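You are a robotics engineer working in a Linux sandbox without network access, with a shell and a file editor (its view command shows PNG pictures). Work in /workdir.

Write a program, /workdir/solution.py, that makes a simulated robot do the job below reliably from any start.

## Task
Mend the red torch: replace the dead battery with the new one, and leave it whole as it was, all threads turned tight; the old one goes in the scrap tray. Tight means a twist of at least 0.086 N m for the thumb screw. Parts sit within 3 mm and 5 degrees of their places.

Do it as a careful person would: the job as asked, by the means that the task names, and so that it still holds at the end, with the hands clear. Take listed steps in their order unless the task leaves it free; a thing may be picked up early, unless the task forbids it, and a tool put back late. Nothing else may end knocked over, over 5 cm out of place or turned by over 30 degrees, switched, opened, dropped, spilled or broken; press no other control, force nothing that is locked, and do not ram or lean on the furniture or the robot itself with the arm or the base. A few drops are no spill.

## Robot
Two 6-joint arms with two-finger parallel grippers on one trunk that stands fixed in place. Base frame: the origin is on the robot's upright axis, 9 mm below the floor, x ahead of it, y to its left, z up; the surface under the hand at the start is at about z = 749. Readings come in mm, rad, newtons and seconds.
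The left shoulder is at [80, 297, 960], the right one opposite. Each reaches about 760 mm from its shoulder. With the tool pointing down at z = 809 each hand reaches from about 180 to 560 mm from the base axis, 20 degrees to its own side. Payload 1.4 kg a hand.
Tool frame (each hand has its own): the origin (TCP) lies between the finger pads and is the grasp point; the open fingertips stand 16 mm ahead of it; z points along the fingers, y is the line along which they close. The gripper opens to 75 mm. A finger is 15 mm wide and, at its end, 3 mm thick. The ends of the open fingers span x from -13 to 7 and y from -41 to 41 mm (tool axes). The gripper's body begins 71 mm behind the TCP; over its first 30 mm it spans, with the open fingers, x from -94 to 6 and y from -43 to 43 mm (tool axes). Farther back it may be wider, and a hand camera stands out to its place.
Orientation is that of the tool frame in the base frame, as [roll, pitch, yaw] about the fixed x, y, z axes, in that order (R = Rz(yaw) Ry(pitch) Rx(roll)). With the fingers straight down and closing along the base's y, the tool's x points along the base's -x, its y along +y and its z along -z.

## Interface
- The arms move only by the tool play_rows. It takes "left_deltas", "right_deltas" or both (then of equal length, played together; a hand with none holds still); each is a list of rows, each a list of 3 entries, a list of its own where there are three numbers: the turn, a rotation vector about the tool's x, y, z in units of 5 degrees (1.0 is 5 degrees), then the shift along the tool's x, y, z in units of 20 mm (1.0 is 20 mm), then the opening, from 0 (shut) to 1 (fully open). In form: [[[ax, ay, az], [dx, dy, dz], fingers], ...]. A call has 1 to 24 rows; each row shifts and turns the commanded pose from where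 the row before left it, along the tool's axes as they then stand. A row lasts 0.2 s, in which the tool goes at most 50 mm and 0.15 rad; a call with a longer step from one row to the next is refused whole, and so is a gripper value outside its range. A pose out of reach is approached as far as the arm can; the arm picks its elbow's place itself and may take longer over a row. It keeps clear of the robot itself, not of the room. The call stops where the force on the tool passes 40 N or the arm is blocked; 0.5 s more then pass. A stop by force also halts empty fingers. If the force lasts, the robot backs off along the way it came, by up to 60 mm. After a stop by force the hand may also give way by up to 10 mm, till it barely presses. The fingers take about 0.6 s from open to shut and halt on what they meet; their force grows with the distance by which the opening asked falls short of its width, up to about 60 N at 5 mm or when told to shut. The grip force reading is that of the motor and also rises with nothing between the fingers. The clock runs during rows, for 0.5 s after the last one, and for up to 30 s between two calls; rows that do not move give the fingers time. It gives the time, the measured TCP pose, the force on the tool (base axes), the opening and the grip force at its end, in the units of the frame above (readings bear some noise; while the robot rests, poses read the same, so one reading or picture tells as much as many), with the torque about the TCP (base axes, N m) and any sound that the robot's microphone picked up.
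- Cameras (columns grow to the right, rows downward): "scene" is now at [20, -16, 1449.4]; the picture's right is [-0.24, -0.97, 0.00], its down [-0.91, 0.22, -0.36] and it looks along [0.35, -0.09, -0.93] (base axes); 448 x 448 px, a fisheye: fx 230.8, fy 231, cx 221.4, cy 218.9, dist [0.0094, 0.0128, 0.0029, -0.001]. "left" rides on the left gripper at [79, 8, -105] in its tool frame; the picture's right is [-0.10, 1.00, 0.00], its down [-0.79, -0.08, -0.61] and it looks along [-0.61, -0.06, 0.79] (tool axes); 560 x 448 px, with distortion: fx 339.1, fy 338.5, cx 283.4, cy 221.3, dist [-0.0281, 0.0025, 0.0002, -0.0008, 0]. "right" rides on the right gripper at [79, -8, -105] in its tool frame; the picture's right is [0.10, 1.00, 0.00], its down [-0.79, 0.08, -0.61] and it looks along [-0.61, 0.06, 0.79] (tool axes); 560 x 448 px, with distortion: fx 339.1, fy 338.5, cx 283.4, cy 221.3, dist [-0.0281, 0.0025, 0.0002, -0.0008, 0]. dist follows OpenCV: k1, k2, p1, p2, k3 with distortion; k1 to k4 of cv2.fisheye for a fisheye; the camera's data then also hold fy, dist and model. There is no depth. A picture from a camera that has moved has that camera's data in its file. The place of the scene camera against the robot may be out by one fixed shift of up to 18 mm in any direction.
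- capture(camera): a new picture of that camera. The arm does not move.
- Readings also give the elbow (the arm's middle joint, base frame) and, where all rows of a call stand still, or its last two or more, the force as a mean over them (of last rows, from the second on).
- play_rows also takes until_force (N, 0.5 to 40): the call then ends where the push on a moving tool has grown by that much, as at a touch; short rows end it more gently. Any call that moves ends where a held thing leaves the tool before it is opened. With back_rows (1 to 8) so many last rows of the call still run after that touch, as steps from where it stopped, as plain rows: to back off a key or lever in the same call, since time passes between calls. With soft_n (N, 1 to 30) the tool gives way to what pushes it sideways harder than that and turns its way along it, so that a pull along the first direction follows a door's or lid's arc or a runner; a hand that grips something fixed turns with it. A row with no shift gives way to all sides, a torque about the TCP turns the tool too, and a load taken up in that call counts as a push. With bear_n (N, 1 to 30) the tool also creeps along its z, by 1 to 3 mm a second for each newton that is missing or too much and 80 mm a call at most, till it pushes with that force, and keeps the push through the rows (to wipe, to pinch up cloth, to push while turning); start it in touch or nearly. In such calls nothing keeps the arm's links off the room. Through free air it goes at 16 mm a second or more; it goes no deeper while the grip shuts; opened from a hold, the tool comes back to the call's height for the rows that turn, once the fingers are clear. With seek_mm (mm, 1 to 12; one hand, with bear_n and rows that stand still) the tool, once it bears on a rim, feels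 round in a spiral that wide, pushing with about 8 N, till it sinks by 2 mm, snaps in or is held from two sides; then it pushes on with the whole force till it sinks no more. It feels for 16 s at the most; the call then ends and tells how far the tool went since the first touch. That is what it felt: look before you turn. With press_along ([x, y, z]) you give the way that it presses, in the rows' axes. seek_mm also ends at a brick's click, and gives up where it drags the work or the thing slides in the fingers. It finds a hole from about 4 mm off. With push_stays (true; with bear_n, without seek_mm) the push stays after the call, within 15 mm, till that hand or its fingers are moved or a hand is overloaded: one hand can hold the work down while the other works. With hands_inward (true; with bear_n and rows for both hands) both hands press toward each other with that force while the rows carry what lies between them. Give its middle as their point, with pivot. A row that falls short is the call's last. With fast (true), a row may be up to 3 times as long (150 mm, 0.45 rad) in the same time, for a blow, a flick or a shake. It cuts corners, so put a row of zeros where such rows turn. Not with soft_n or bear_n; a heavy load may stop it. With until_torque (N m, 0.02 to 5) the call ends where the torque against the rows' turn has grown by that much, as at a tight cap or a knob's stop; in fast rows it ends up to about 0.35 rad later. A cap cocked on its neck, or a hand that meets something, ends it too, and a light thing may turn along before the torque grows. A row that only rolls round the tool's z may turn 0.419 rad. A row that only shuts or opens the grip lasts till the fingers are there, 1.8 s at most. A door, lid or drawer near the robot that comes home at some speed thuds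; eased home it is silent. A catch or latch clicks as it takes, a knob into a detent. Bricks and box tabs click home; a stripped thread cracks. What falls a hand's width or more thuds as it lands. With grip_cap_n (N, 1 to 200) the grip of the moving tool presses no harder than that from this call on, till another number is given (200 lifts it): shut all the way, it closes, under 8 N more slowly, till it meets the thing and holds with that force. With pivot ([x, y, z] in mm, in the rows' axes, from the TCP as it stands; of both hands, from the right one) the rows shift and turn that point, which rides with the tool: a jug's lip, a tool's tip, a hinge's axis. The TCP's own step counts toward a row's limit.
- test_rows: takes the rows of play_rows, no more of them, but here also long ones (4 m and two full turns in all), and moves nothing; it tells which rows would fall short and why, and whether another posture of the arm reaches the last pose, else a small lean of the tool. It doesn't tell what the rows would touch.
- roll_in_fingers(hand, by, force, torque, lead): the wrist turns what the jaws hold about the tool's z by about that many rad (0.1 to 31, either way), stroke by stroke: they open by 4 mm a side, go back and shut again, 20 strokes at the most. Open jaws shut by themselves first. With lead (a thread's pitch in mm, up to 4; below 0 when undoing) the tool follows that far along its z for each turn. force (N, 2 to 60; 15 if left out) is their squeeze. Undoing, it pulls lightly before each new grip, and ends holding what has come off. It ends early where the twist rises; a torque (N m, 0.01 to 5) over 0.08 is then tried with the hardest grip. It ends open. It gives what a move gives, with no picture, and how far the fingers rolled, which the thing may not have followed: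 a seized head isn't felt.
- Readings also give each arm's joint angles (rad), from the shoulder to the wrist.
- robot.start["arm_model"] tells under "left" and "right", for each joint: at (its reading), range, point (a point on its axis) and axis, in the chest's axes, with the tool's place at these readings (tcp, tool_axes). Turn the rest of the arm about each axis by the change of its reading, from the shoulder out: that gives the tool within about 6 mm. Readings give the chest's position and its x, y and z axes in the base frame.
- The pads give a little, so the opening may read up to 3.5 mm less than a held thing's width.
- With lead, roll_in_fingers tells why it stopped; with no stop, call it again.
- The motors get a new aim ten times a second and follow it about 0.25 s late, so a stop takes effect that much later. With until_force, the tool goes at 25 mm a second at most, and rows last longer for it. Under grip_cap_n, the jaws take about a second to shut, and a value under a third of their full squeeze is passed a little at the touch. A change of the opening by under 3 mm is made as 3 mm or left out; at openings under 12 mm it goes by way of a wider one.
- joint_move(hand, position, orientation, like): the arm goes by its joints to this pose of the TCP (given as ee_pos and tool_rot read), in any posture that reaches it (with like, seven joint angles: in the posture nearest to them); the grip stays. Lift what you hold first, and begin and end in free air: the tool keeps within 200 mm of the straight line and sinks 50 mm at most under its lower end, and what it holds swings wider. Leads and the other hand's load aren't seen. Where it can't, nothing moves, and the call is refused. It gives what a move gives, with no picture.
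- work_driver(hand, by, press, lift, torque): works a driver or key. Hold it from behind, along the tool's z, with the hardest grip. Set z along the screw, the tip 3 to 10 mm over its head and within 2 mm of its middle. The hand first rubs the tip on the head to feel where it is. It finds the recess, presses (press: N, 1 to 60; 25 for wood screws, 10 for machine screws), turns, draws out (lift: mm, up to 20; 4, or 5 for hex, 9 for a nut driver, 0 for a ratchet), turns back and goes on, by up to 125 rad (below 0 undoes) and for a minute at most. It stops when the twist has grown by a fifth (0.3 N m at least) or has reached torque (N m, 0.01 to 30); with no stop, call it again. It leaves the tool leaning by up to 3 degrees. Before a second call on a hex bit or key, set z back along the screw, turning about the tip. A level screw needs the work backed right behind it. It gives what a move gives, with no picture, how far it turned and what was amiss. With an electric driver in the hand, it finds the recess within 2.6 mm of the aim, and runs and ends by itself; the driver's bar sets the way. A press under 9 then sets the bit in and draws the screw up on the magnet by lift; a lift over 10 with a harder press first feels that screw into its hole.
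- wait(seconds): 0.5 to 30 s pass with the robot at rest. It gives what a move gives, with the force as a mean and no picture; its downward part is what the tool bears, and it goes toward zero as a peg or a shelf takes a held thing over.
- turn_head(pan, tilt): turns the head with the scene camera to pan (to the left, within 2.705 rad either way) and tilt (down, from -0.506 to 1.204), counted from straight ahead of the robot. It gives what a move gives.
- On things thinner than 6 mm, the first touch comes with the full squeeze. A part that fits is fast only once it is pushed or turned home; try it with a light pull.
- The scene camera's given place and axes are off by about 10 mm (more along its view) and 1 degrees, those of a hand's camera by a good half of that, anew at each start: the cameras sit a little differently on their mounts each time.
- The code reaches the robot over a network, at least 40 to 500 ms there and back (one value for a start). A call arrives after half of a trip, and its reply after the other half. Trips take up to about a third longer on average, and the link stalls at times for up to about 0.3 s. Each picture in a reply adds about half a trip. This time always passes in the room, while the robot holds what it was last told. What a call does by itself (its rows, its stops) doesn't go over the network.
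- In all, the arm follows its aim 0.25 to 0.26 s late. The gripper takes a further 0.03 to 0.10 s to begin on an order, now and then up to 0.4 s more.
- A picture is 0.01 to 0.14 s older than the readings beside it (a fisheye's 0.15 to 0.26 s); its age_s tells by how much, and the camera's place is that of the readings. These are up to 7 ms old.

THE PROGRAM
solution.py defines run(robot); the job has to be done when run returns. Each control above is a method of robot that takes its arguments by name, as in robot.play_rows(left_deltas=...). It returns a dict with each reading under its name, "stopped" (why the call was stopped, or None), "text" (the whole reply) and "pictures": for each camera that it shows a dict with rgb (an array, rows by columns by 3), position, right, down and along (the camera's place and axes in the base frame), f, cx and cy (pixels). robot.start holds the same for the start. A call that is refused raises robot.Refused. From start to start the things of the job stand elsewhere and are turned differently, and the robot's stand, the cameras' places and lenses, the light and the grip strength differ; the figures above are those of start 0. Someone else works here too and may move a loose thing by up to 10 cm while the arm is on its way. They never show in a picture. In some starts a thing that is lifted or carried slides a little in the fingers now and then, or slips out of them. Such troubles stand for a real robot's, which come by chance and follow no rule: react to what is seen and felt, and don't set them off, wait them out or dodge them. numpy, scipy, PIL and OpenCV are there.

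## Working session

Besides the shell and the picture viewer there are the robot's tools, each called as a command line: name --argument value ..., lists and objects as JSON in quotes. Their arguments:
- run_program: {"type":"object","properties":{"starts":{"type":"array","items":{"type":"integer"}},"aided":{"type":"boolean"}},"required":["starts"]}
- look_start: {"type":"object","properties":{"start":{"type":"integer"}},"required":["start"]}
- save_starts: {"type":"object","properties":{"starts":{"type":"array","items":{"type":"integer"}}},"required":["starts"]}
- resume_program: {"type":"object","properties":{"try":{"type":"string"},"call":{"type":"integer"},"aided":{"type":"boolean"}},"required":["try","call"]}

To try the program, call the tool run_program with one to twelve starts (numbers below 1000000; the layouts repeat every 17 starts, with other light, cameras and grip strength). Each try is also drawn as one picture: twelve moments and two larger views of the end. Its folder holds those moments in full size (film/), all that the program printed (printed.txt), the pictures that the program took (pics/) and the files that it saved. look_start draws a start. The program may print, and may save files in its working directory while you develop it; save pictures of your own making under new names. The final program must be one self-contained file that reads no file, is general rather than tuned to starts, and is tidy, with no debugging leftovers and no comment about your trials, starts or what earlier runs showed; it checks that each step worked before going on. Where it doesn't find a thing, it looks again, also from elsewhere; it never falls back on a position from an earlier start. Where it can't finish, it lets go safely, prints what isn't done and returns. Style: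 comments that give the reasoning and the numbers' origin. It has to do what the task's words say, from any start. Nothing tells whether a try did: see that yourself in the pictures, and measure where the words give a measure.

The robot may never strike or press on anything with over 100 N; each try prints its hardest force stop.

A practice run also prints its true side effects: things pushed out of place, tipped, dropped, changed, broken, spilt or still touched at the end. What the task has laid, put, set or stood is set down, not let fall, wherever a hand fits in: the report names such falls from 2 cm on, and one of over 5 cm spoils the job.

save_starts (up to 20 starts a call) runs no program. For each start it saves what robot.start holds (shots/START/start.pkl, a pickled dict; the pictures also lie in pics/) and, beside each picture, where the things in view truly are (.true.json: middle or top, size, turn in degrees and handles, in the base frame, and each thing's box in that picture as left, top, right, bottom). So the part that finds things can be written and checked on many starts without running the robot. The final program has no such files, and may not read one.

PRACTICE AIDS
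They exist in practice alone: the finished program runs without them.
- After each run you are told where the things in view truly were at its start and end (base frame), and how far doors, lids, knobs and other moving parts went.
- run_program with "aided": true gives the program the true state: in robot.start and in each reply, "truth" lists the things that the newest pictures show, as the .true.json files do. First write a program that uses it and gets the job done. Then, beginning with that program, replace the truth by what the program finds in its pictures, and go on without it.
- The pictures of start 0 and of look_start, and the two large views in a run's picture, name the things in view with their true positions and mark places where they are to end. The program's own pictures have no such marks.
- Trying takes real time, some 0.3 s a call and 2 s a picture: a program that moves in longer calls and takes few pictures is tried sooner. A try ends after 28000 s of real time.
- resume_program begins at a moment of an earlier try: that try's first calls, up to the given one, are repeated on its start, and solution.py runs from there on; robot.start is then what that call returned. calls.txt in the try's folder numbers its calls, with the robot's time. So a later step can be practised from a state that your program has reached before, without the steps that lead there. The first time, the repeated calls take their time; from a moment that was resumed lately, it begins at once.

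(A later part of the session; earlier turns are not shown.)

```bash
cd /workdir && cat src/30_pictures.py src/40_belief.py
```

```text
# ---------------------------------------------------------------------------------------------
# Pictures and their edges
# ---------------------------------------------------------------------------------------------

class Picture:
    """A hand camera's picture with its lens, and for each pixel how well it fits each model colour."""

    def __init__(self, data, hand):
        self.camera = hand + " camera"
        self.focal = np.array([data["f"], data.get("fy", data["f"])])
        self.centre = np.array([data["cx"], data["cy"]])
        self.dist = np.asarray(data.get("dist", np.zeros(5)), float)
        rgb = np.asarray(data["rgb"], np.float32)
        self.size = np.array(rgb.shape[1::-1])
        # The neutral grey gripper always fills the middle of the bottom rows.
        grey = np.median(rgb[-10:, 200:360].reshape(-1, 3), axis=0) + 4
        self.rgb = cv2.GaussianBlur(np.float32(rgb * np.clip(grey.mean() / grey, 0.75, 1.35)), (0, 0), 0.6)
        self.fits = self.colour_fits(self.rgb)

    @staticmethod
    def colour_fits(rgb):
        """Chroma is judged apart from brightness, since the arms shade the work. Typical
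        (redness, yellowness): red case (0.55, 0), wood (0.14, 0.14), battery (0.07, 0.35)."""
        r, g, b = np.moveaxis(rgb, -1, 0)
        total = r + g + b + 30
        redness, yellowness = (r - g) / total, (g - b) / total
        neutral = ramp(redness, 0.3, 0.12) * ramp(yellowness, 0.15, 0.07)
        fits = np.ones((UNSURE + 1,) + r.shape, np.float32)
        fits[RED] = ramp(redness - np.maximum(yellowness, 0), 0.1, 0.28)
        fits[DARK] = neutral * ramp(total, 480, 300)
        fits[PALE] = ramp(redness, 0.25, 0.1) * ramp(yellowness, 0.25, 0.12) * ramp(total, 170, 320)
        fits[METAL] = ramp(redness, 0.4, 0.15) * ramp(yellowness, 0.14, 0.07)
        fits[YELLOW] = ramp(yellowness - 0.5 * np.abs(redness), 0.11, 0.19)
        fits[WOOD] = (ramp(yellowness, 0.04, 0.09) * ramp(redness, 0.03, 0.08)
                      * (1 - fits[RED]) * (1 - fits[YELLOW]))
        return fits

    def project(self, X):
        xy = X[..., :2] / np.maximum(X[..., 2:], 1e-3)
        r2 = np.minimum((xy ** 2).sum(-1, keepdims=True), 3)  # the polynomial only holds inside the picture
        k, tangential = self.dist, self.dist[[3, 2]]
        radial = np.polyval([k[4], k[1], k[0], 1], r2) + 2 * (np.clip(xy, -2, 2) @ tangential)[..., None]
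        return (xy * radial + r2 * tangential) * self.focal + self.centre

    def rays(self, pixels):
        xy = ((np.asarray(pixels, float) - self.centre) / self.focal).reshape(-1, 1, 2)
        xy = cv2.undistortPoints(xy, np.eye(3), self.dist)[:, 0] if len(xy) else np.zeros((0, 2))
        return unit(np.c_[xy, np.ones(len(xy))])

    def shows(self, pixels, margin=4):
        return ((pixels > margin) & (pixels < self.size - 1 - margin)).all(-1)

    def sample(self, pixels):
        return cv2.remap(self.rgb, pixels.astype(np.float32), None, cv2.INTER_LINEAR,
                         borderMode=cv2.BORDER_REPLICATE)


def edge_fit(inner, outer, rgb_in, rgb_out, fit_in, fit_out, inner_outside):
    """How well two colours on either side of an edge agree with the model's, from 0 to 1."""
    light_in, light_out = rgb_in.max(-1) + 8, rgb_out.max(-1) + 8
    contrast = ramp(norm(rgb_in - rgb_out) / (light_in + light_out), 0.02, 0.22)
    darker = np.isin(inner, (DARK, SHADE)).astype(int) - np.isin(outer, (DARK, SHADE))
    polarity = np.where(darker == 0, 1, ramp(darker * np.log(light_out / light_in), -0.1, 0.15))
    # Against an unknown background a strong colour must at least end at the edge.
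    ends = np.where((outer == ANY) & np.isin(inner, (RED, YELLOW, WOOD)), 1 - 0.9 * inner_outside, 1)
    return contrast * polarity * ends * (0.05 + 0.95 * fit_in) * (0.15 + 0.85 * fit_out)


class Edges:
    """Points along the edges of one shape that a picture should show, and the picture's edges
    near each of them. 'scene' holds all that may hide them, the shape itself included."""

    SIDE = 2.5  # px from an edge to where its blur has died out

    def __init__(self, picture, shape, T, scene, spacing=4.0):
        self.picture = picture
        i, j, face_a, face_b, solid = shape.edges.T
        facing = shape.planes[:, :3] @ inv(T)[:3, 3] + shape.planes[:, 3] > 0
        sharp = (shape.planes[face_a, :3] * shape.planes[face_b, :3]).sum(1) < 0.75
        weight = np.where(facing[face_a] != facing[face_b], shape.outline[solid],
                          shape.creases[solid] * (facing[face_a] & sharp))
        corners = apply(T, shape.points)
        weight = weight * (corners[i, 2] > 15) * (corners[j, 2] > 15)
        length = np.minimum(norm(picture.project(corners[i]) - picture.project(corners[j])), 900)
        ends = np.cumsum(length * (weight > 0))
        along = np.arange(spacing / 2, ends[-1], spacing)
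        e = np.searchsorted(ends, along)
        share = ((ends[e] - along) / length[e])[:, None]
        points = shape.points[i[e]] * share + shape.points[j[e]] * (1 - share)
        X = apply(T, points)
        pixels = picture.project(X)
        tangent = unit(picture.project(X + 0.1 * unit(corners[j[e]] - corners[i[e]])) - pixels)
        across = np.c_[-tangent[:, 1], tangent[:, 0]]
        outward = (shape.planes[face_a[e], :3] + shape.planes[face_b[e], :3]) @ T[:3, :3].T
        across *= np.where(((picture.project(X + 0.1 * outward) - pixels) * across).sum(1) < 0, -1, 1)[:, None]
        keep = np.flatnonzero(picture.shows(pixels))

        # Four rays across each edge tell whether it is hidden and what lies on its two sides.
        steps = np.array([-self.SIDE, -0.3, 0.3, self.SIDE])[:, None, None]
        rays = picture.rays((pixels[keep] + steps * across[keep]).reshape(-1, 2))
        distance, colour, normal = (a.reshape(4, len(keep), *a.shape[1:]) for a in cast(scene, rays))
        own = norm(X[keep])
        same_face = (normal[1] * normal[2]).sum(1) > 0.75
        slack = 1 + 0.002 * own / (np.abs((normal[1:3] * unit(X[keep])).sum(-1)) + 0.01)
        good = ((distance[1:3] > own - slack).all(0) & (colour[1] == shape.colour[solid[e[keep]]])
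                & (colour[0] == colour[1]) & (colour[2] == colour[3]) & (colour[2] != UNSURE)
                & ~((colour[1] == colour[2]) & same_face & (distance[2] < own + 6)))
        keep = keep[good]
        self.inner, self.outer = colour[1, good], colour[2, good]
        self.points, self.pixels, self.across = points[keep], pixels[keep], across[keep]
        # Between two faces of one colour an edge shows only by its shading.
        self.weight = weight[e[keep]] * np.where(self.inner == self.outer, 0.4, 1)
        self.source = i[e[keep]], j[e[keep]], share[keep]  #DEV

    def __len__(self):
        return len(self.points)

    def match(self, poses):
        """The mean agreement of the picture with these edges at each of many poses."""
        picture, out = self.picture, []
        for part in np.array_split(poses, 1 + len(poses) * len(self) // 200000):
            pixels = picture.project(self.points @ part[:, :3, :3].transpose(0, 2, 1) + part[:, None, :3, 3])
            (u0, v0), (u1, v1) = (
                np.moveaxis(np.clip(np.rint(pixels + s * self.across), 0, picture.size - 1).astype(int), -1, 0)
                for s in (-self.SIDE, self.SIDE))
            fit = edge_fit(self.inner, self.outer, picture.rgb[v0, u0], picture.rgb[v1, u1],
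                           picture.fits[self.inner, v0, u0], picture.fits[self.outer, v1, u1],
                           picture.fits[self.inner, v1, u1])
            out.append(fit @ self.weight / (self.weight.sum() + 1e-9))
        return np.concatenate(out)

    def search(self, reach):
        """Keeps the best four picture edges within 'reach' px of each point."""
        self.offsets = self.scores = np.zeros((len(self), 4))
        if not len(self):
            return self
        steps = np.arange(-reach - 3, reach + 3.1, 0.5)
        line = self.pixels[:, None] + steps[:, None] * self.across[:, None]
        tangent = (self.across[:, ::-1] * [1, -1])[:, None]
        rgb = sum(self.picture.sample(line + t * tangent) for t in (-1.2, 0, 1.2)) / 3
        slope = np.zeros(rgb.shape[:2])
        slope[:, 2:-2] = norm(rgb[:, 4:] - rgb[:, :-4])
        fits, rows = Picture.colour_fits(rgb), np.arange(len(self))
        inner, outer = fits[self.inner, rows], fits[self.outer, rows]
        before, here, after = slope[:, 4:-6], slope[:, 5:-5], slope[:, 6:-4]
        score = edge_fit(self.inner[:, None], self.outer[:, None], rgb[:, :-10], rgb[:, 10:],
                         inner[:, :-10], outer[:, 10:], inner[:, 10:])
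        # A real edge has most of its step within 2 px; a shadow's or a highlight's is softer.
        score *= ramp(here / (norm(rgb[:, 10:] - rgb[:, :-10]) + 1e-6), 0.38, 0.5)
        score *= (here > before) & (here >= after)
        peak = steps[5:-5] + 0.25 * np.clip((after - before) / (2 * here - before - after + 1e-9), -1, 1)
        best = np.argsort(-score * (1 - 0.5 * np.abs(steps[5:-5]) / reach), axis=1)[:, :4]
        self.offsets, self.scores = peak[rows[:, None], best], score[rows[:, None], best]
        return self

    def residuals(self, T, width):
        """For the shape at T: each point's distance in px from its likeliest picture edge, how
        far that edge is trusted, and how the distance changes with T @ from_vector(v)."""
        X = apply(T, self.points)
        pixels = self.picture.project(X)
        misses = ((pixels - self.pixels) * self.across).sum(1)[:, None] - self.offsets
        trust = self.scores / (1 + (misses / width) ** 2) ** 2
        rows, best = np.arange(len(self)), trust.argmax(1)
        gradient = np.stack([((self.picture.project(X + 0.01 * axis) - pixels) * self.across).sum(1) * 100
                             for axis in T[:3, :3].T], axis=1)
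        return misses[rows, best], trust[rows, best], np.c_[gradient, np.cross(self.points, gradient) * DEG]

    def agreement(self, T):
        """The share of the points that have a fitting picture edge within 1.2 px."""
        miss, trust, _ = self.residuals(T, 2.0)
        return float(self.weight @ ((np.abs(miss) < 1.2) & (trust > 0.12)) / (self.weight.sum() + 1e-9))


class Match:
    """The poses of some shapes that suit a picture best. They are searched in whitened
    coordinates z: 'root' @ z tells how far each shape lies from its expected pose."""

    MODEL_ERROR = np.eye(6) * 0.15 ** 2  # no number of edge points tells a pose better (mm, degrees)

    def __init__(self, picture, shapes, expected, root, others, z=None):
        self.picture, self.shapes, self.expected, self.others = picture, shapes, expected, others
        self.roots = np.split(root, len(shapes))
        self.z, self.share = np.zeros(len(root)) if z is None else z, 0.0
        self.found = self.edges(4.0)
        self.count = sum(map(len, self.found))
        if self.count < 8:
            return
        if z is None:
            self.z = self.coarse_search(self.edges(max(2.0, self.count / 50)))
        for reach, widths in ((7, (5, 3, 2, 1.5)), (4, (1.5, 1, 1))):
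            self.found = [e.search(reach) for e in self.edges(4.0 if self.count > 150 else 2.5)]
            for width in widths:
                self.refine(width)
        self.share = float(np.average([e.agreement(T) for e, T in zip(self.found, self.poses)],
                                      weights=[e.weight.sum() + 1e-9 for e in self.found]))

    @property
    def poses(self):
        return [T @ from_vector(L @ self.z) for T, L in zip(self.expected, self.roots)]

    def edges(self, spacing):
        own = list(zip(self.shapes, self.poses))
        return [Edges(self.picture, shape, T, own + self.others, spacing) for shape, T in own]

    def coarse_search(self, found):
        """Tries poses drawn from the prior, then ever closer round the best of them."""
        parts = [(e, T, L) for e, T, L in zip(found, self.expected, self.roots) if len(e)]
        blur = max((np.percentile(norm(e.search(1).residuals(T, 1)[2] @ L), 80) for e, T, L in parts), default=0)
        if blur < 2:
            return self.z
        random, best, step = np.random.default_rng(0), self.z[None], 1.2
        total = sum(e.weight.sum() for e in found)
        draws = int(np.clip(30 * blur ** 2, 400, 4000))
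        while step * blur > 0.8:
            tries = np.vstack([best, best[np.arange(draws) % len(best)] + step * random.normal(size=(draws, len(self.z)))])
            score = -0.003 * norm(tries) ** 2
            for e, T, L in parts:
                moves = np.tile(np.eye(4), (len(tries), 1, 1))
                moves[:, :3, 3] = tries @ L[:3].T
                moves[:, :3, :3] = Rotation.from_rotvec(tries @ L[3:].T * DEG).as_matrix()
                score = score + e.match(T @ moves) * e.weight.sum() / total
            best, step, draws = tries[np.argsort(-score)[:12]], step * 0.55, 500
        return best[0]

    def refine(self, width):
        """One Gauss-Newton step."""
        self.information, pull = np.eye(len(self.z)), self.z.copy()
        for e, T, L in zip(self.found, self.poses, self.roots):
            miss, trust, slope = e.residuals(T, width)
            weighted = slope.T * trust * e.weight
            soften = np.linalg.inv(np.eye(6) + weighted @ slope @ self.MODEL_ERROR)
            self.information += L.T @ soften @ weighted @ slope @ L
            pull += L.T @ soften @ weighted @ miss
        self.z = self.z - np.linalg.solve(self.information, pull)

    def filling(self):
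        """The share of the first shape's visible face that has its colour."""
        shape, T, picture = self.shapes[0], self.poses[0], self.picture
        corners = np.clip(picture.project(apply(T, shape.points)), 0, picture.size - 1)
        pixels = np.stack(np.meshgrid(*np.linspace(corners.min(0), corners.max(0), 24).T), -1).reshape(-1, 2).astype(int)
        rays = picture.rays(pixels)
        distance, colour, _ = cast([(shape, T)], rays)
        seen = distance < cast(self.others, rays)[0]
        return float(picture.fits[colour, pixels[:, 1], pixels[:, 0]][seen].sum() / (seen.sum() + 1))


def edge_field(rgb):
    """How strong an edge runs through each pixel, as the two parts of its doubled direction."""
    light = np.log(np.float32(rgb) + 10)
    gx, gy = (cv2.Sobel(light, -1, *order) / 8 for order in ((1, 0), (0, 1)))
    xx, yy, xy = (gx * gx).sum(-1), (gy * gy).sum(-1), (gx * gy).sum(-1)
    return [cv2.GaussianBlur(part / (xx + yy + 0.07 ** 2), (0, 0), 0.8) for part in (xx - yy, 2 * xy)]


def likely_places(picture, view, shape, region, others, count):
    """Searches a plane for a shape that lies on it. The picture is warped to a top view and
    compared with the shape's top view at every turn. 'view' is the plane's frame in the camera's."""
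    (x0, x1), (y0, y1) = region
    radius = norm(shape.points[:, :2]).max()
    step = np.clip(radius / 16, 2, 4)
    u = step * np.arange(-int(radius / step) - 5, int(radius / step) + 6)
    grid = np.stack(np.meshgrid(u, u, [-1e4]), -1).reshape(-1, 3)
    distance, colour, _ = (a.reshape(len(u), len(u), -1)[..., 0] for a in shape.cast(1e4 * UP, unit(grid)))
    inside = np.isfinite(distance)
    around = cv2.dilate(np.uint8(inside), np.ones((9, 9))) - inside
    main = np.bincount(colour[inside]).argmax()

    height = 1e4 - np.median(distance[inside & (cv2.dilate(around, np.ones((3, 3))) > 0)])
    ground = np.stack(np.meshgrid(np.arange(x0, x1, step), np.arange(y0, y1, step), [height]), -1)[:, :, 0]
    X = apply(view, ground)
    pixels = picture.project(X)
    seen = picture.shows(pixels) & (X[..., 2] > 20)
    seen[seen] = cast(others, unit(X[seen]))[0] > norm(X[seen]) + 40
    top = picture.sample(pixels)
    fits = np.where(seen, Picture.colour_fits(top), np.float32(0.3))
    field = [part * cv2.erode(np.uint8(seen), np.ones((3, 3))) for part in edge_field(top)]

    def turned(mask, yaw):
        return cv2.warpAffine(np.float32(mask), cv2.getRotationMatrix2D((len(u) // 2,) * 2, -yaw, 1), mask.shape)

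    def compared(image, kernel):
        return cv2.filter2D(image, -1, kernel, borderType=cv2.BORDER_CONSTANT)

    yaws = np.linspace(0, 360, 4 * int(radius / step / 1.5 + 1), endpoint=False)
    scores = np.zeros((len(yaws),) + seen.shape, np.float32)
    for score, yaw in zip(scores, yaws):
        for c in np.unique(colour[inside]):
            score += compared(fits[c], turned((colour == c) / inside.sum() - (c == main) * around / around.sum() / 2, yaw))
        outline = edge_field(100 * turned(inside, yaw)[..., None].repeat(3, -1) + 50)
        score += sum(map(compared, field, outline)) / np.hypot(*outline).sum()
    places = []
    for _ in range(count):
        k, row, column = np.unravel_index(scores.argmax(), scores.shape)
        places.append(shift(*ground[row, column, :2]) @ turn("z", yaws[k]))
        similar = np.abs(wrap(yaws - yaws[k])) < 35
        scores[similar] -= 9 * (norm(ground - ground[row, column]) < radius / 2)
    return places
# ---------------------------------------------------------------------------------------------
# What the robot believes: one Kalman filter over its own errors and the poses of the things
# ---------------------------------------------------------------------------------------------

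def adjoint(T):
    """Carries a small motion (mm, degrees) from the frame T to the frame that T is given in."""
    A = np.zeros((6, 6))
    A[:3, :3] = A[3:, 3:] = T[:3, :3]
    A[:3, 3:] = np.cross(T[:3, 3], T[:3, :3].T).T * DEG
    return A


def spread(mm, degrees):
    return np.r_[np.broadcast_to(mm, 3), np.broadcast_to(degrees, 3)].astype(float)


class Belief:
    """A tree of frames with one joint covariance. A hand's frame hangs on its arm, whose true
    joint angles are the read ones plus an offset, a sag under the hand's weight and a trim that
    shifts the tool. Every picture therefore also calibrates the arm that took it."""

    PLAY = spread(0.6, 0.18)  # what that arm model leaves over: backlash and reading noise

    def __init__(self):
        self.value, self.parent, self.index, self.shape = {}, {}, {}, {}
        self.cov = np.zeros((0, 0))
        self.read, self.opening, self.load = {}, {}, dict.fromkeys(SIDE, 0.0)
        self.put("cradle", np.eye(4), spread(0, 0))
        for hand in SIDE:
            self.put(hand + " offsets", np.zeros(6), [0.7, 0.7, 0.8, 3.2, 3, 3])
            self.put(hand + " sag", np.array([0, 0.05, 0.2, 0.65, 1, 0]), [0, 0.08, 0.1, 0.2, 0.6, 0])
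            self.put(hand + " trim", np.array([4.0, 0, 3, 0, 0, 0]), spread(6, 0))
            self.put(hand, np.eye(4), self.PLAY)
            self.put(hand + " camera", camera_mount(hand), spread([3.5, 3.5, 6], 0.35), hand)
            # The trim about cancels the offsets where the tool points down straight ahead.
            tie, trim = np.eye(len(self.cov)), self.index[hand + " trim"].start
            tie[trim:trim + 3, self.index[hand + " offsets"]] = -jacobian(hand, [0, 15, 100, 65, 90, 0])[:3]
            self.cov = tie @ self.cov @ tie.T

    def put(self, name, value, sigma, parent=None):
        """Forgets all about a frame and starts it anew."""
        if name not in self.index:
            self.index[name] = slice(len(self.cov), len(self.cov) + 6)
            self.cov = np.pad(self.cov, (0, 6))
        self.value[name], self.parent[name] = value, parent
        self.cov[self.index[name]] = self.cov[:, self.index[name]] = 0
        self.loosen(name, sigma)

    def loosen(self, name, sigma):
        i = self.index[name]
        self.cov[i, i] += np.diag(np.square(sigma) + 1e-6)

    def attach(self, name, parent, sigma):
        self.put(name, self.pose(name, parent), sigma, parent)

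    def take_reading(self, hand, T, opening):
        step = to_vector(inv(self.read.get(hand, T)) @ T)
        way = norm(step[:3]) + 3 * norm(step[3:])
        if way > 0.05:
            # The play found at one place holds less the farther the hand goes from there.
            kept, i = 0.85 * np.exp(-way / 120), self.index[hand]
            self.value[hand] = from_vector(kept * to_vector(self.value[hand]))
            self.cov[i] *= kept
            self.cov[:, i] *= kept
            self.loosen(hand, self.PLAY * np.sqrt(1 - kept ** 2))
        self.read[hand], self.opening[hand] = T, opening

    def burden(self, hand, q):
        """The joints' torques from the hand's weight, some 13 N just below the wrist, and its load."""
        return -13 * torques(hand, q, WRIST + 35 * UP)[:, 2] - self.load[hand] * torques(hand, q, TIP * UP)[:, 2]

    def misreading(self, hand, q):
        """True less read joint angles, and how that changes with the filter's state."""
        trim = np.linalg.solve(jacobian(hand, q), np.diag([1.0, 1, 1, 0, 0, 0]))
        # Near full stretch the trim fades, as it moves no joint by more than 10 degrees.
        trim *= 10 / max(10, np.abs(trim @ self.value[hand + " trim"]).max())
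        error, J = np.zeros(6), np.zeros((6, len(self.cov)))
        for term, slope in ((" offsets", np.eye(6)), (" sag", np.diag(self.burden(hand, q))), (" trim", trim)):
            error += slope @ self.value[hand + term]
            J[:, self.index[hand + term]] = slope
        return error, J

    def arm(self, hand):
        """Where the tool is by its reading, before play, and the Jacobian of that."""
        q = inverse(hand, self.read[hand], 1)[0]
        error, J = self.misreading(hand, q)
        T, points, axes = forward(hand, q + error)
        return T @ inv(forward(hand, q)[0]) @ self.read[hand], np.c_[np.cross(points, axes) * DEG, axes].T @ J

    def locate(self, name):
        """A frame's pose in the base frame, and how it moves there with the filter's state."""
        if name is None:
            return np.eye(4), np.zeros((6, len(self.cov)))
        T, J = self.arm(name) if name in SIDE else self.locate(self.parent[name])
        T = T @ self.value[name]
        J[:, self.index[name]] = adjoint(T)
        return T, J

    def pose(self, name, frame="cradle"):
        """The torch's cradle is fixed to the bench, so all work is planned in its frame."""
        return inv(self.locate(frame)[0]) @ self.locate(name)[0]

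    def relative(self, name, frame):
        """The pose in another frame, and its Jacobian in the thing's own axes."""
        (T, J), (F, JF) = self.locate(name), self.locate(frame)
        return inv(F) @ T, adjoint(inv(T)) @ (J - JF)

    def sigma(self, name, frame):
        J = self.relative(name, frame)[1]
        return np.sqrt(np.diag(J @ self.cov @ J.T))

    def rides_on(self, name, carriers):
        return name is not None and (name in carriers or self.rides_on(self.parent[name], carriers))

    def skin(self, name, frame):
        """Points on a thing and on all that rides on it."""
        return np.vstack([apply(self.pose(other, frame), shape.skin)
                          for other, shape in self.shape.items() if self.rides_on(other, [name])])

    def scene(self, view, without=()):
        """The hands and the things, but for those named, each with its pose seen from 'view'."""
        shapes = {**self.shape, **{hand: gripper(hand, round(self.opening[hand]), False) for hand in SIDE}}
        return [(shape, inv(view) @ self.pose(name)) for name, shape in shapes.items() if name not in without]

    def fit(self, picture, names, enough=0.45, shapes=None, near=None):
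        """Fits the named things to a picture, from the poses 'near' if given. Returns the share
        of their edges that it shows, and learns from it only if that is enough."""
        shapes = shapes or [self.shape[name] for name in names]
        poses, jacobians = zip(*(self.relative(name, picture.camera) for name in names))
        # Only the things' poses before the camera are searched. The rest of the state follows
        # by its correlation with them.
        J = np.vstack(jacobians)
        root = np.linalg.cholesky(J @ self.cov @ J.T + 1e-6 * np.eye(len(J)))

        def whitened(goals):
            rest = [to_vector(inv(self.pose(name, picture.camera)) @ T) for name, T in zip(names, goals)]
            return np.linalg.solve(root.T @ root + 0.01 * np.eye(len(J)), root.T @ np.concatenate(rest))

        match = Match(picture, shapes, poses, root, self.scene(self.pose(picture.camera), names), near and whitened(near))
        share = match.share * (ramp(match.filling(), 0.3, 0.6) if len(names) == 1 and match.share else 1)
        dev_fit(self, picture, names, match, root @ match.z, share, enough)  #DEV
        if share >= enough:
            gain = np.linalg.solve(root, J @ self.cov).T
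            self.cov = self.cov - gain @ (np.eye(len(J)) - np.linalg.inv(match.information)) @ gain.T
            self.cov = (self.cov + self.cov.T) / 2
            self.correct(gain @ match.z)
            # A large correction is not quite linear: a second step lands on the fitted poses.
            self.correct(gain @ whitened(match.poses))
        return share

    def correct(self, step):
        for name, i in self.index.items():
            old = self.value[name]
            self.value[name] = old + step[i] if old.ndim == 1 else old @ from_vector(step[i])


def detect(picture, view, shape, region, others, doubt, count=5):
    """Matches of a shape on a plane, the best first. 'doubt' is the spread of a first guess."""
    matches = [Match(picture, [shape], [view @ T], np.diag(doubt), others)
               for T in likely_places(picture, view, shape, region, others, count)]
    for match in matches:
        # A few edges fit anywhere, so a shape that is mostly hidden counts for less.
        whole = len(Edges(picture, shape, match.poses[0], [(shape, match.poses[0])]))
        shown = picture.shows(picture.project(apply(match.poses[0], shape.skin))).mean()
        match.share *= ramp(match.filling(), 0.45, 0.8) * ramp(shown * match.count / (whole + 1), 0.1, 0.6)
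    return sorted(matches, key=lambda match: -match.share)
```

```bash
cd /workdir && cat src/50_arms.py src/55_seeing.py
```

```text
# ---------------------------------------------------------------------------------------------
# Moving the arms
# ---------------------------------------------------------------------------------------------

class Trouble(Exception):
    """A step did not work out."""


class Space:
    """The things that a hand has to keep clear of: all but those named and what rides on them."""

    def __init__(self, belief, without):
        self.things = [(shape, inv(belief.pose(name)))
                       for name, shape in belief.shape.items() if not belief.rides_on(name, without)]

    def gap(self, points):
        return min((shape.gap(apply(T, points)) for shape, T in self.things), default=40)


class Arm:
    """One arm. It is told true poses in the cradle's frame and commands what leads there. Its
    joints are springs, so a push is set by how far the command lies beyond the tool."""

    def __init__(self, rig, hand):
        self.rig, self.hand, self.belief = rig, hand, rig.belief
        self.command = self.read  # rows count from the last commanded pose
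        self.jaws = FULL_OPENING
        self.lag = np.zeros(6)  # degrees by which the joints lately came to rest off their command
        self.lead = np.zeros(6)  # degrees by which they were last sent further against friction
        self.intent = self.pose, 0 * UP  # the pose and the push last asked for
        self.held = None

    @property
    def read(self):
        return self.belief.read[self.hand]

    @property
    def pose(self):
        return self.belief.pose(self.hand)

    @property
    def base(self):
        return inv(self.belief.value["cradle"])

    @property
    def shoulder(self):
        return apply(self.base, shoulder(self.hand))

    @property
    def opening(self):
        return self.belief.opening[self.hand]

    def joints(self, T):
        # An elbow that is bent by less than 12 degrees gains only 3 mm of reach.
        return inverse(self.hand, inv(self.base) @ T @ inv(self.belief.value[self.hand]), 12)

    def room(self, T):
        """Degrees or mm left to the nearest limit, for one pose or many."""
        q, stretch = self.joints(T)
        q = np.stack([q, q - self.belief.value[self.hand + " offsets"]])  # true and as read
        balls = HAND_BALLS[:, :3] @ np.swapaxes(T[..., :3, :3], -1, -2) + T[..., None, :3, 3]
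        gaps = np.minimum(apply(inv(self.base), balls)[..., 0] - CHEST_X, WALL_X - balls[..., 0]) - HAND_BALLS[:, 3]
        return np.min([np.minimum(q - JOINT_LOW, JOINT_HIGH - q).min((0, -1)), stretch, gaps.min(-1)], axis=0)

    def give(self, q):
        """The degrees that each joint gives way for each newton that the fingertips exert."""
        return torques(self.hand, q, TIP * UP) @ self.base[:3, :3].T / STIFFNESS[:, None]

    def aim(self, T, push):
        """The joint angles to command so that the tool exerts the force 'push' at T."""
        q = true = self.joints(T)[0]
        for _ in range(4):
            q = np.clip(true - self.belief.misreading(self.hand, q)[0], JOINT_LOW, JOINT_HIGH)
        return q - self.lag + self.give(q) @ (push + self.belief.load[self.hand] * UP)

    def strain(self):
        """How far the joints lie behind their command beyond lag, friction and load, and their give."""
        q = inverse(self.hand, self.read)[0]
        give = self.give(q)
        behind = inverse(self.hand, self.command)[0] - q
        return behind + self.lag - self.lead - give[:, 2] * self.belief.load[self.hand], give

    @property
    def push(self):
        """The force that the tool exerts. The springs tell it far better than the motors do."""
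        strain, give = self.strain()
        return np.linalg.lstsq(give, strain, rcond=None)[0]

    def play(self, steps, **options):
        """Plays rows through a list of (command, opening)."""
        limits = (140, 25) if options.get("fast") else (48, 8.5)  # just under a row's
        starts = [self.command] + [T for T, _ in steps]
        steps = [(P, jaws) for start, (T, jaws) in zip(starts, steps) for P in line(start, T, *limits)]
        for first in range(0, len(steps), 24):
            rows, last = [], self.command
            for T, jaws in steps[first:first + 24]:
                v = to_vector(inv(last) @ T).round(5)
                rows.append([(v[3:] / 5).tolist(), (v[:3] / 20).tolist(), float(jaws) / FULL_OPENING])
                last = T
            self.command = last  #DEV
            reply = self.rig.call("play_rows", **{self.hand + "_deltas": rows}, **options)
            self.command, self.jaws = last, jaws
            if reply["stopped"] or "out of reach" in reply["text"]:
                # The robot then counts from where the tool has got to.
                self.command, self.intent = self.read, (self.pose, 0 * UP)
                raise Trouble(f"the {self.hand} arm stopped: {reply['stopped'] or 'out of reach'}")

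    def drive(self, points, **options):
        """Goes through a list of (pose, push, opening). Each joint is sent further by what
        friction holds it back."""
        steps, last, self.lead = [], inverse(self.hand, self.read)[0], np.zeros(6)
        for T, push, jaws in points:
            q = self.aim(T, push)
            self.lead, last = np.clip(self.lead + 2 * (q - last), -FRICTION, FRICTION), q
            steps.append((forward(self.hand, np.clip(q + self.lead, JOINT_LOW, JOINT_HIGH))[0],
                          self.jaws if jaws is None else jaws))
        self.intent = points[-1][:2]
        self.play(steps, **options)

    def follow(self, poses, jaws=None):
        """Moves through free air, and learns the joints' lag from where they come to rest."""
        self.drive([(T, 0 * UP, jaws) for T in poses])
        self.lag = np.clip(self.lag - 0.35 * self.strain()[0], -1, 1)

    def move(self, T, mm=25.0, jaws=None):
        self.follow(line(self.pose, T, mm, 7), jaws)

    def settle(self, T, within=0.8, tries=4):
        for _ in range(tries):
            miss = (self.pose - T)[:3] @ [0, 0, TIP, 1]
            if norm(miss * [1, 1, 0.5]) < within:
                break
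            self.move(T, 12)

    def press(self, T, push, mm=6.0, jaws=None, **options):
        """Moves in touch with something, to T or as far toward it as the force 'push' gets."""
        start, before = self.intent
        n = len(line(start, T, mm, 3)) + int(3 * norm(push - before) / mm)  # the arm gives about 3 mm a newton
        self.drive([(between(start, T, k / n), before + (push - before) * k / n, jaws) for k in range(1, n + 1)], **options)

    def grip(self, jaws, force=None):
        self.play([(self.command, jaws)] * 2, **({} if force is None else {"grip_cap_n": force}))

    def travel(self, goal, jaws=None):
        """To 'goal' with all joints turning evenly, which keeps them in range, and lifted just
        enough to clear the things: what slips out on the way has little height to fall."""
        jaws = self.jaws if jaws is None else jaws
        space, base = Space(self.belief, [self.hand]), self.base
        points = [hand_points(self.hand, round(max(width, self.opening * bool(self.held)))) for width in (self.jaws, jaws)]
        points = np.vstack(points + ([self.belief.skin(self.held, self.hand)] if self.held else []))

        def lift(T):
            X = apply(T, points)
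            lowest = max(0, 42 - X[:, 2].min())  # over low things that have no model
            return next((h for h in lowest + np.arange(0, 150, 5) if space.gap(X + h * UP) > 16), 150)

        a, b = (inverse(self.hand, inv(base) @ T, 12)[0] for T in (self.pose, goal))
        n = int(max(np.abs(b - a).max() / 7, np.abs(b - a)[:3].max() / 4)) + 2
        way = [base @ forward(self.hand, q)[0] for q in np.linspace(a, b, n)]
        # Each lift begins a step early, lasts a step longer and then slopes off.
        apart = np.abs(np.arange(n)[:, None] - np.arange(n))
        lifts = (np.array([lift(T) for T in way]) - 20 * np.maximum(apart - 1, 0)).max(1)
        if lifts[0] > 12:
            self.move(raised(way[0], lifts[0]))
        self.follow([raised(T, h) for T, h in zip(way[1:-1], lifts[1:])] + [raised(goal, lifts[-1])]
                    + line(raised(goal, lifts[-1]), goal, 25, 7), jaws)

    def view(self, point, distance, pitch=0.0, swing=0.0):
        """A pose from which the camera sees a point just short of the fingertips."""
        yaw = bearing(point - self.shoulder) + swing
        poses = []
        for lean in np.arange(pitch, 56, 5):
            T = turn("z", -swing) @ pointing(yaw, lean) @ turn("z", -swing)
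            T = shift(*(point - apply(T @ camera_mount(self.hand), distance * unit(np.array([0, -0.25, 1]))))) @ T
            poses.append(raised(T, max(0, 130 - T[2, 3])))
        return poses[np.minimum(self.room(np.array(poses)), 8).argmax()]

    def look(self):
        return Picture(self.rig.call("capture", camera=self.hand)["pictures"][self.hand], self.hand)


class Rig:
    """The robot with its belief and with all that it has heard."""

    def __init__(self, robot):
        self.robot, self.readings, self.belief, self.sounds = robot, {}, Belief(), []
        self.note(robot.start)
        self.arms = self.left, self.right = Arm(self, "left"), Arm(self, "right")
        self.bench = Bench()

    def note(self, reply):
        self.readings.update(reply)
        if reply.get("heard"):
            self.sounds.append(str(reply["heard"]))
        for hand in SIDE:
            T = shift(*self.readings[hand + "_ee_pos"])
            T[:3, :3] = Rotation.from_euler("xyz", self.readings[hand + "_tool_rot"]).as_matrix()
            self.belief.take_reading(hand, T, self.readings[hand + "_opening"])

    def call(self, control, **arguments):
        try:
            reply = getattr(self.robot, control)(**arguments)
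        except self.robot.Refused as refusal:
            raise Trouble(f"{control} was refused: {refusal}") from refusal
        self.note(reply)
        dev_call(self, control, arguments, reply)  #DEV
        return reply

    def other(self, arm):
        return self.right if arm is self.left else self.left
# ---------------------------------------------------------------------------------------------
# Finding the things and keeping track of them
# ---------------------------------------------------------------------------------------------

LYING = spread([1, 1, 0.3], [0.3, 0.3, 1])  # how well a thing just set down on the bench is known
SEATED = spread(0.05, 0.05)


class Bench:
    """Which points round the cradle have been seen to be bare bench."""

    def __init__(self):
        self.grid = np.stack(np.meshgrid(np.arange(-400, 301, 10.0), np.arange(-300, 131, 10.0), [0.0]), -1)[:, :, 0]
        self.votes = np.zeros(self.grid.shape[:2])
        self.kept = []  # outlines that are kept free for setting the batteries down on their way

    def note(self, belief, picture):
        view = belief.pose(picture.camera)
        X = apply(inv(view), self.grid)
        pixels = picture.project(X)
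        seen = picture.shows(pixels) & (X[..., 2] > 20)
        seen[seen] = np.isinf(cast(belief.scene(view), unit(X[seen]))[0])
        # Most of what lies near the cradle is bench. Shadows change its brightness but not its hue.
        near = seen & (norm(self.grid) < 220)
        if near.sum() > 100:
            colour = np.log(picture.sample(pixels) + 5)
            colour -= np.median(colour[near], axis=0)
            alike = (np.ptp(colour, axis=-1) < 0.14) & (np.abs(colour.mean(-1)) < 0.7)
            self.votes += seen * np.where(alike, 1, -1)

    def clearance(self, points, taken):
        """The distance from each point to the nearest that is taken or isn't known to be bare."""
        bare = np.pad(np.uint8(self.votes > 0), 1)

        def cells(p):
            cell = np.clip(np.rint((p - self.grid[0, 0])[..., :2] / 10) + 1, 0, np.array(bare.shape[::-1]) - 1)
            return cell[..., 1].astype(int), cell[..., 0].astype(int)

        bare[cells(taken)] = 0
        return 10 * cv2.distanceTransform(bare, cv2.DIST_L2, 5)[cells(points)]


def add(belief, name, shape, T, sigma, parent="cradle"):
    belief.put(name, T, sigma, parent)
    belief.shape[name] = shape


def see(arm, *apart):
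    """Takes a picture and fits the cradle and the torch to it, but for the parts named."""
    belief, picture = arm.belief, arm.look()
    covered = belief.parent["cover"] == "body"
    names = ["cradle", "body"] + (["cover", "clip", *SCREWS] if covered else [])
    belief.fit(picture, [name for name in names if not belief.rides_on(name, apart)])
    return picture


def jolted(belief):
    """The torch lies loose in its cradle: a touch can slide it along, or roll it a little."""
    belief.loosen("body", spread([1.5, 0.8, 0.1], [0.7, 0.1, 0.4]))


def rest_pose(arm):
    """The arm drawn in, 275 mm from its shoulder and toward its own end of the bench."""
    toward = np.array([-300, 100, 0] if arm.hand == "left" else [200, -125, 0]) - arm.shoulder
    return shift(*(arm.shoulder[:2] + 275 * unit(toward[:2])), 240) @ pointing(bearing(toward), 15)


def rest(arm):
    if norm((arm.pose - rest_pose(arm))[:3, 3]) > 30:
        arm.travel(rest_pose(arm), None if arm.held else FULL_OPENING)


def go(arm, T, jaws=None):
    """Travels with the other arm out of the way."""
    rest(arm.rig.other(arm))
    arm.travel(T, jaws)


def find_torch(rig):
    """Finds the torch in the hand cameras, swinging the arms about their shoulders if need be."""
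    belief = rig.belief
    pictures = [Picture(rig.robot.start["pictures"][arm.hand], arm.hand) for arm in rig.arms]
    for arm, picture in zip(rig.arms, pictures):
        # The fingers in a picture tell how the camera sits on its mount.
        belief.fit(picture, [arm.hand], shapes=[gripper(arm.hand, arm.opening, True)])

    def views():
        yield from pictures[::-1]
        for swing, arm in itertools.product((25, -50, 25), rig.arms):
            arm.move(shift(*arm.shoulder) @ turn("z", swing) @ shift(*-arm.shoulder) @ arm.pose)
            yield arm.look()

    for picture in views():
        view = belief.pose(picture.camera)
        plane = inv(view) @ shift(0, 0, 740)  # the bench is within about 10 mm of that height
        match = detect(picture, plane, WHOLE_TORCH, ((200, 750), (-450, 500)), belief.scene(view),
                       spread([6, 6, 10], [2, 2, 3]), 3)[0]
        if match.share > 0.68:  # other things reach 0.55 at most
            T = view @ match.poses[0]
            add(belief, "cradle", CRADLE, shift(*T[:3, 3]) @ turn("z", yaw_of(T)), spread(40, [0.05, 0.05, 10]), None)
            if belief.fit(picture, ["cradle"], shapes=[WHOLE_TORCH], near=match.poses) > 0.6:
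                return
            del belief.shape["cradle"]
            belief.put("cradle", np.eye(4), spread(0, 0))
    raise Trouble("the torch is nowhere in sight")


def survey(rig):
    """Looks at the torch from several sides with each hand, which calibrates the arms."""
    belief = rig.belief
    find_torch(rig)
    add(belief, "body", BODY, shift(0, 0, SPLIT), spread([1, 1, 0.1], [0.5, 0.1, 0.5]))
    for name in ("cover", "lamp", "keeper", "dead battery"):
        add(belief, name, PARTS[name].shape, PARTS[name].seat, SEATED, "body")
    add(belief, "clip", CLIP, CLIP_SEAT, spread(0.3, 0.3), "cover")
    for name, T in SCREWS.items():
        add(belief, name, SCREW, T, spread(0.2, 0.1), "cover")
    rig.bench.note(belief, see(rig.left))
    rig.bench.note(belief, see(rig.right))
    for arm in rig.arms[::-1]:
        for point, distance, swing in (((-60, -90, 0), 360, -40), ((-90, -60, 0), 340, 35), ((-20, 0, 50), 210, 0)):
            go(arm, arm.view(np.array(point), distance, swing=swing))
            rig.bench.note(belief, see(arm))
        if belief.sigma("body", arm.hand)[:3].max() > 1.5:
            raise Trouble(f"the {arm.hand} camera can't make out the torch")


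def spot(rig, picture, name, shape, around):
    """Searches a picture for a thing that lies on the bench within 250 mm of the pose 'around'."""
    belief = rig.belief
    view = belief.pose(picture.camera)
    riders = [other for other in belief.shape if belief.rides_on(other, [name])]
    x, y = around[:2, 3]
    matches = detect(picture, inv(view), shape, ((x - 250, x + 250), (y - 250, y + 250)), belief.scene(view, riders),
                     spread([4, 4, 2], [1, 1, 5]), 6)
    # Of the two ways round that look nearly alike, the one nearer to how it lay is likelier.
    match = max(matches, key=lambda m: m.share + 0.04 * (inv(around) @ view @ m.poses[0])[0, 0])
    dev_spot(name, [(m.share, view @ m.poses[0]) for m in matches])  #DEV
    if match.share < 0.6:
        return False
    T = view @ match.poses[0]
    add(belief, name, shape, shift(*T[:2, 3]) @ turn("z", yaw_of(T)), LYING * [8, 8, 1, 1, 1, 4])
    return belief.fit(picture, [name], near=match.poses) > 0.5


def find(rig, name, shape, around):
    """Looks for a thing with both hands in turn, first round 'around' and then all over the bench."""
    elsewhere = [np.array([x, y, 0.0]) for x in (-220, 0, 200) for y in (-130, 110)]
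    for point in [around[:3, 3]] + sorted(elsewhere, key=lambda p: norm(p - around[:3, 3])):
        for arm in sorted(rig.arms, key=lambda a: norm(a.shoulder - point)):
            T = arm.view(point, 320)
            if not arm.held and arm.room(T) > 0:
                go(arm, T, FULL_OPENING)
                if spot(rig, see(arm), name, shape, shift(*(point - around[:3, 3])) @ around):
                    return
    raise Trouble(f"the {name} is nowhere in sight")
```

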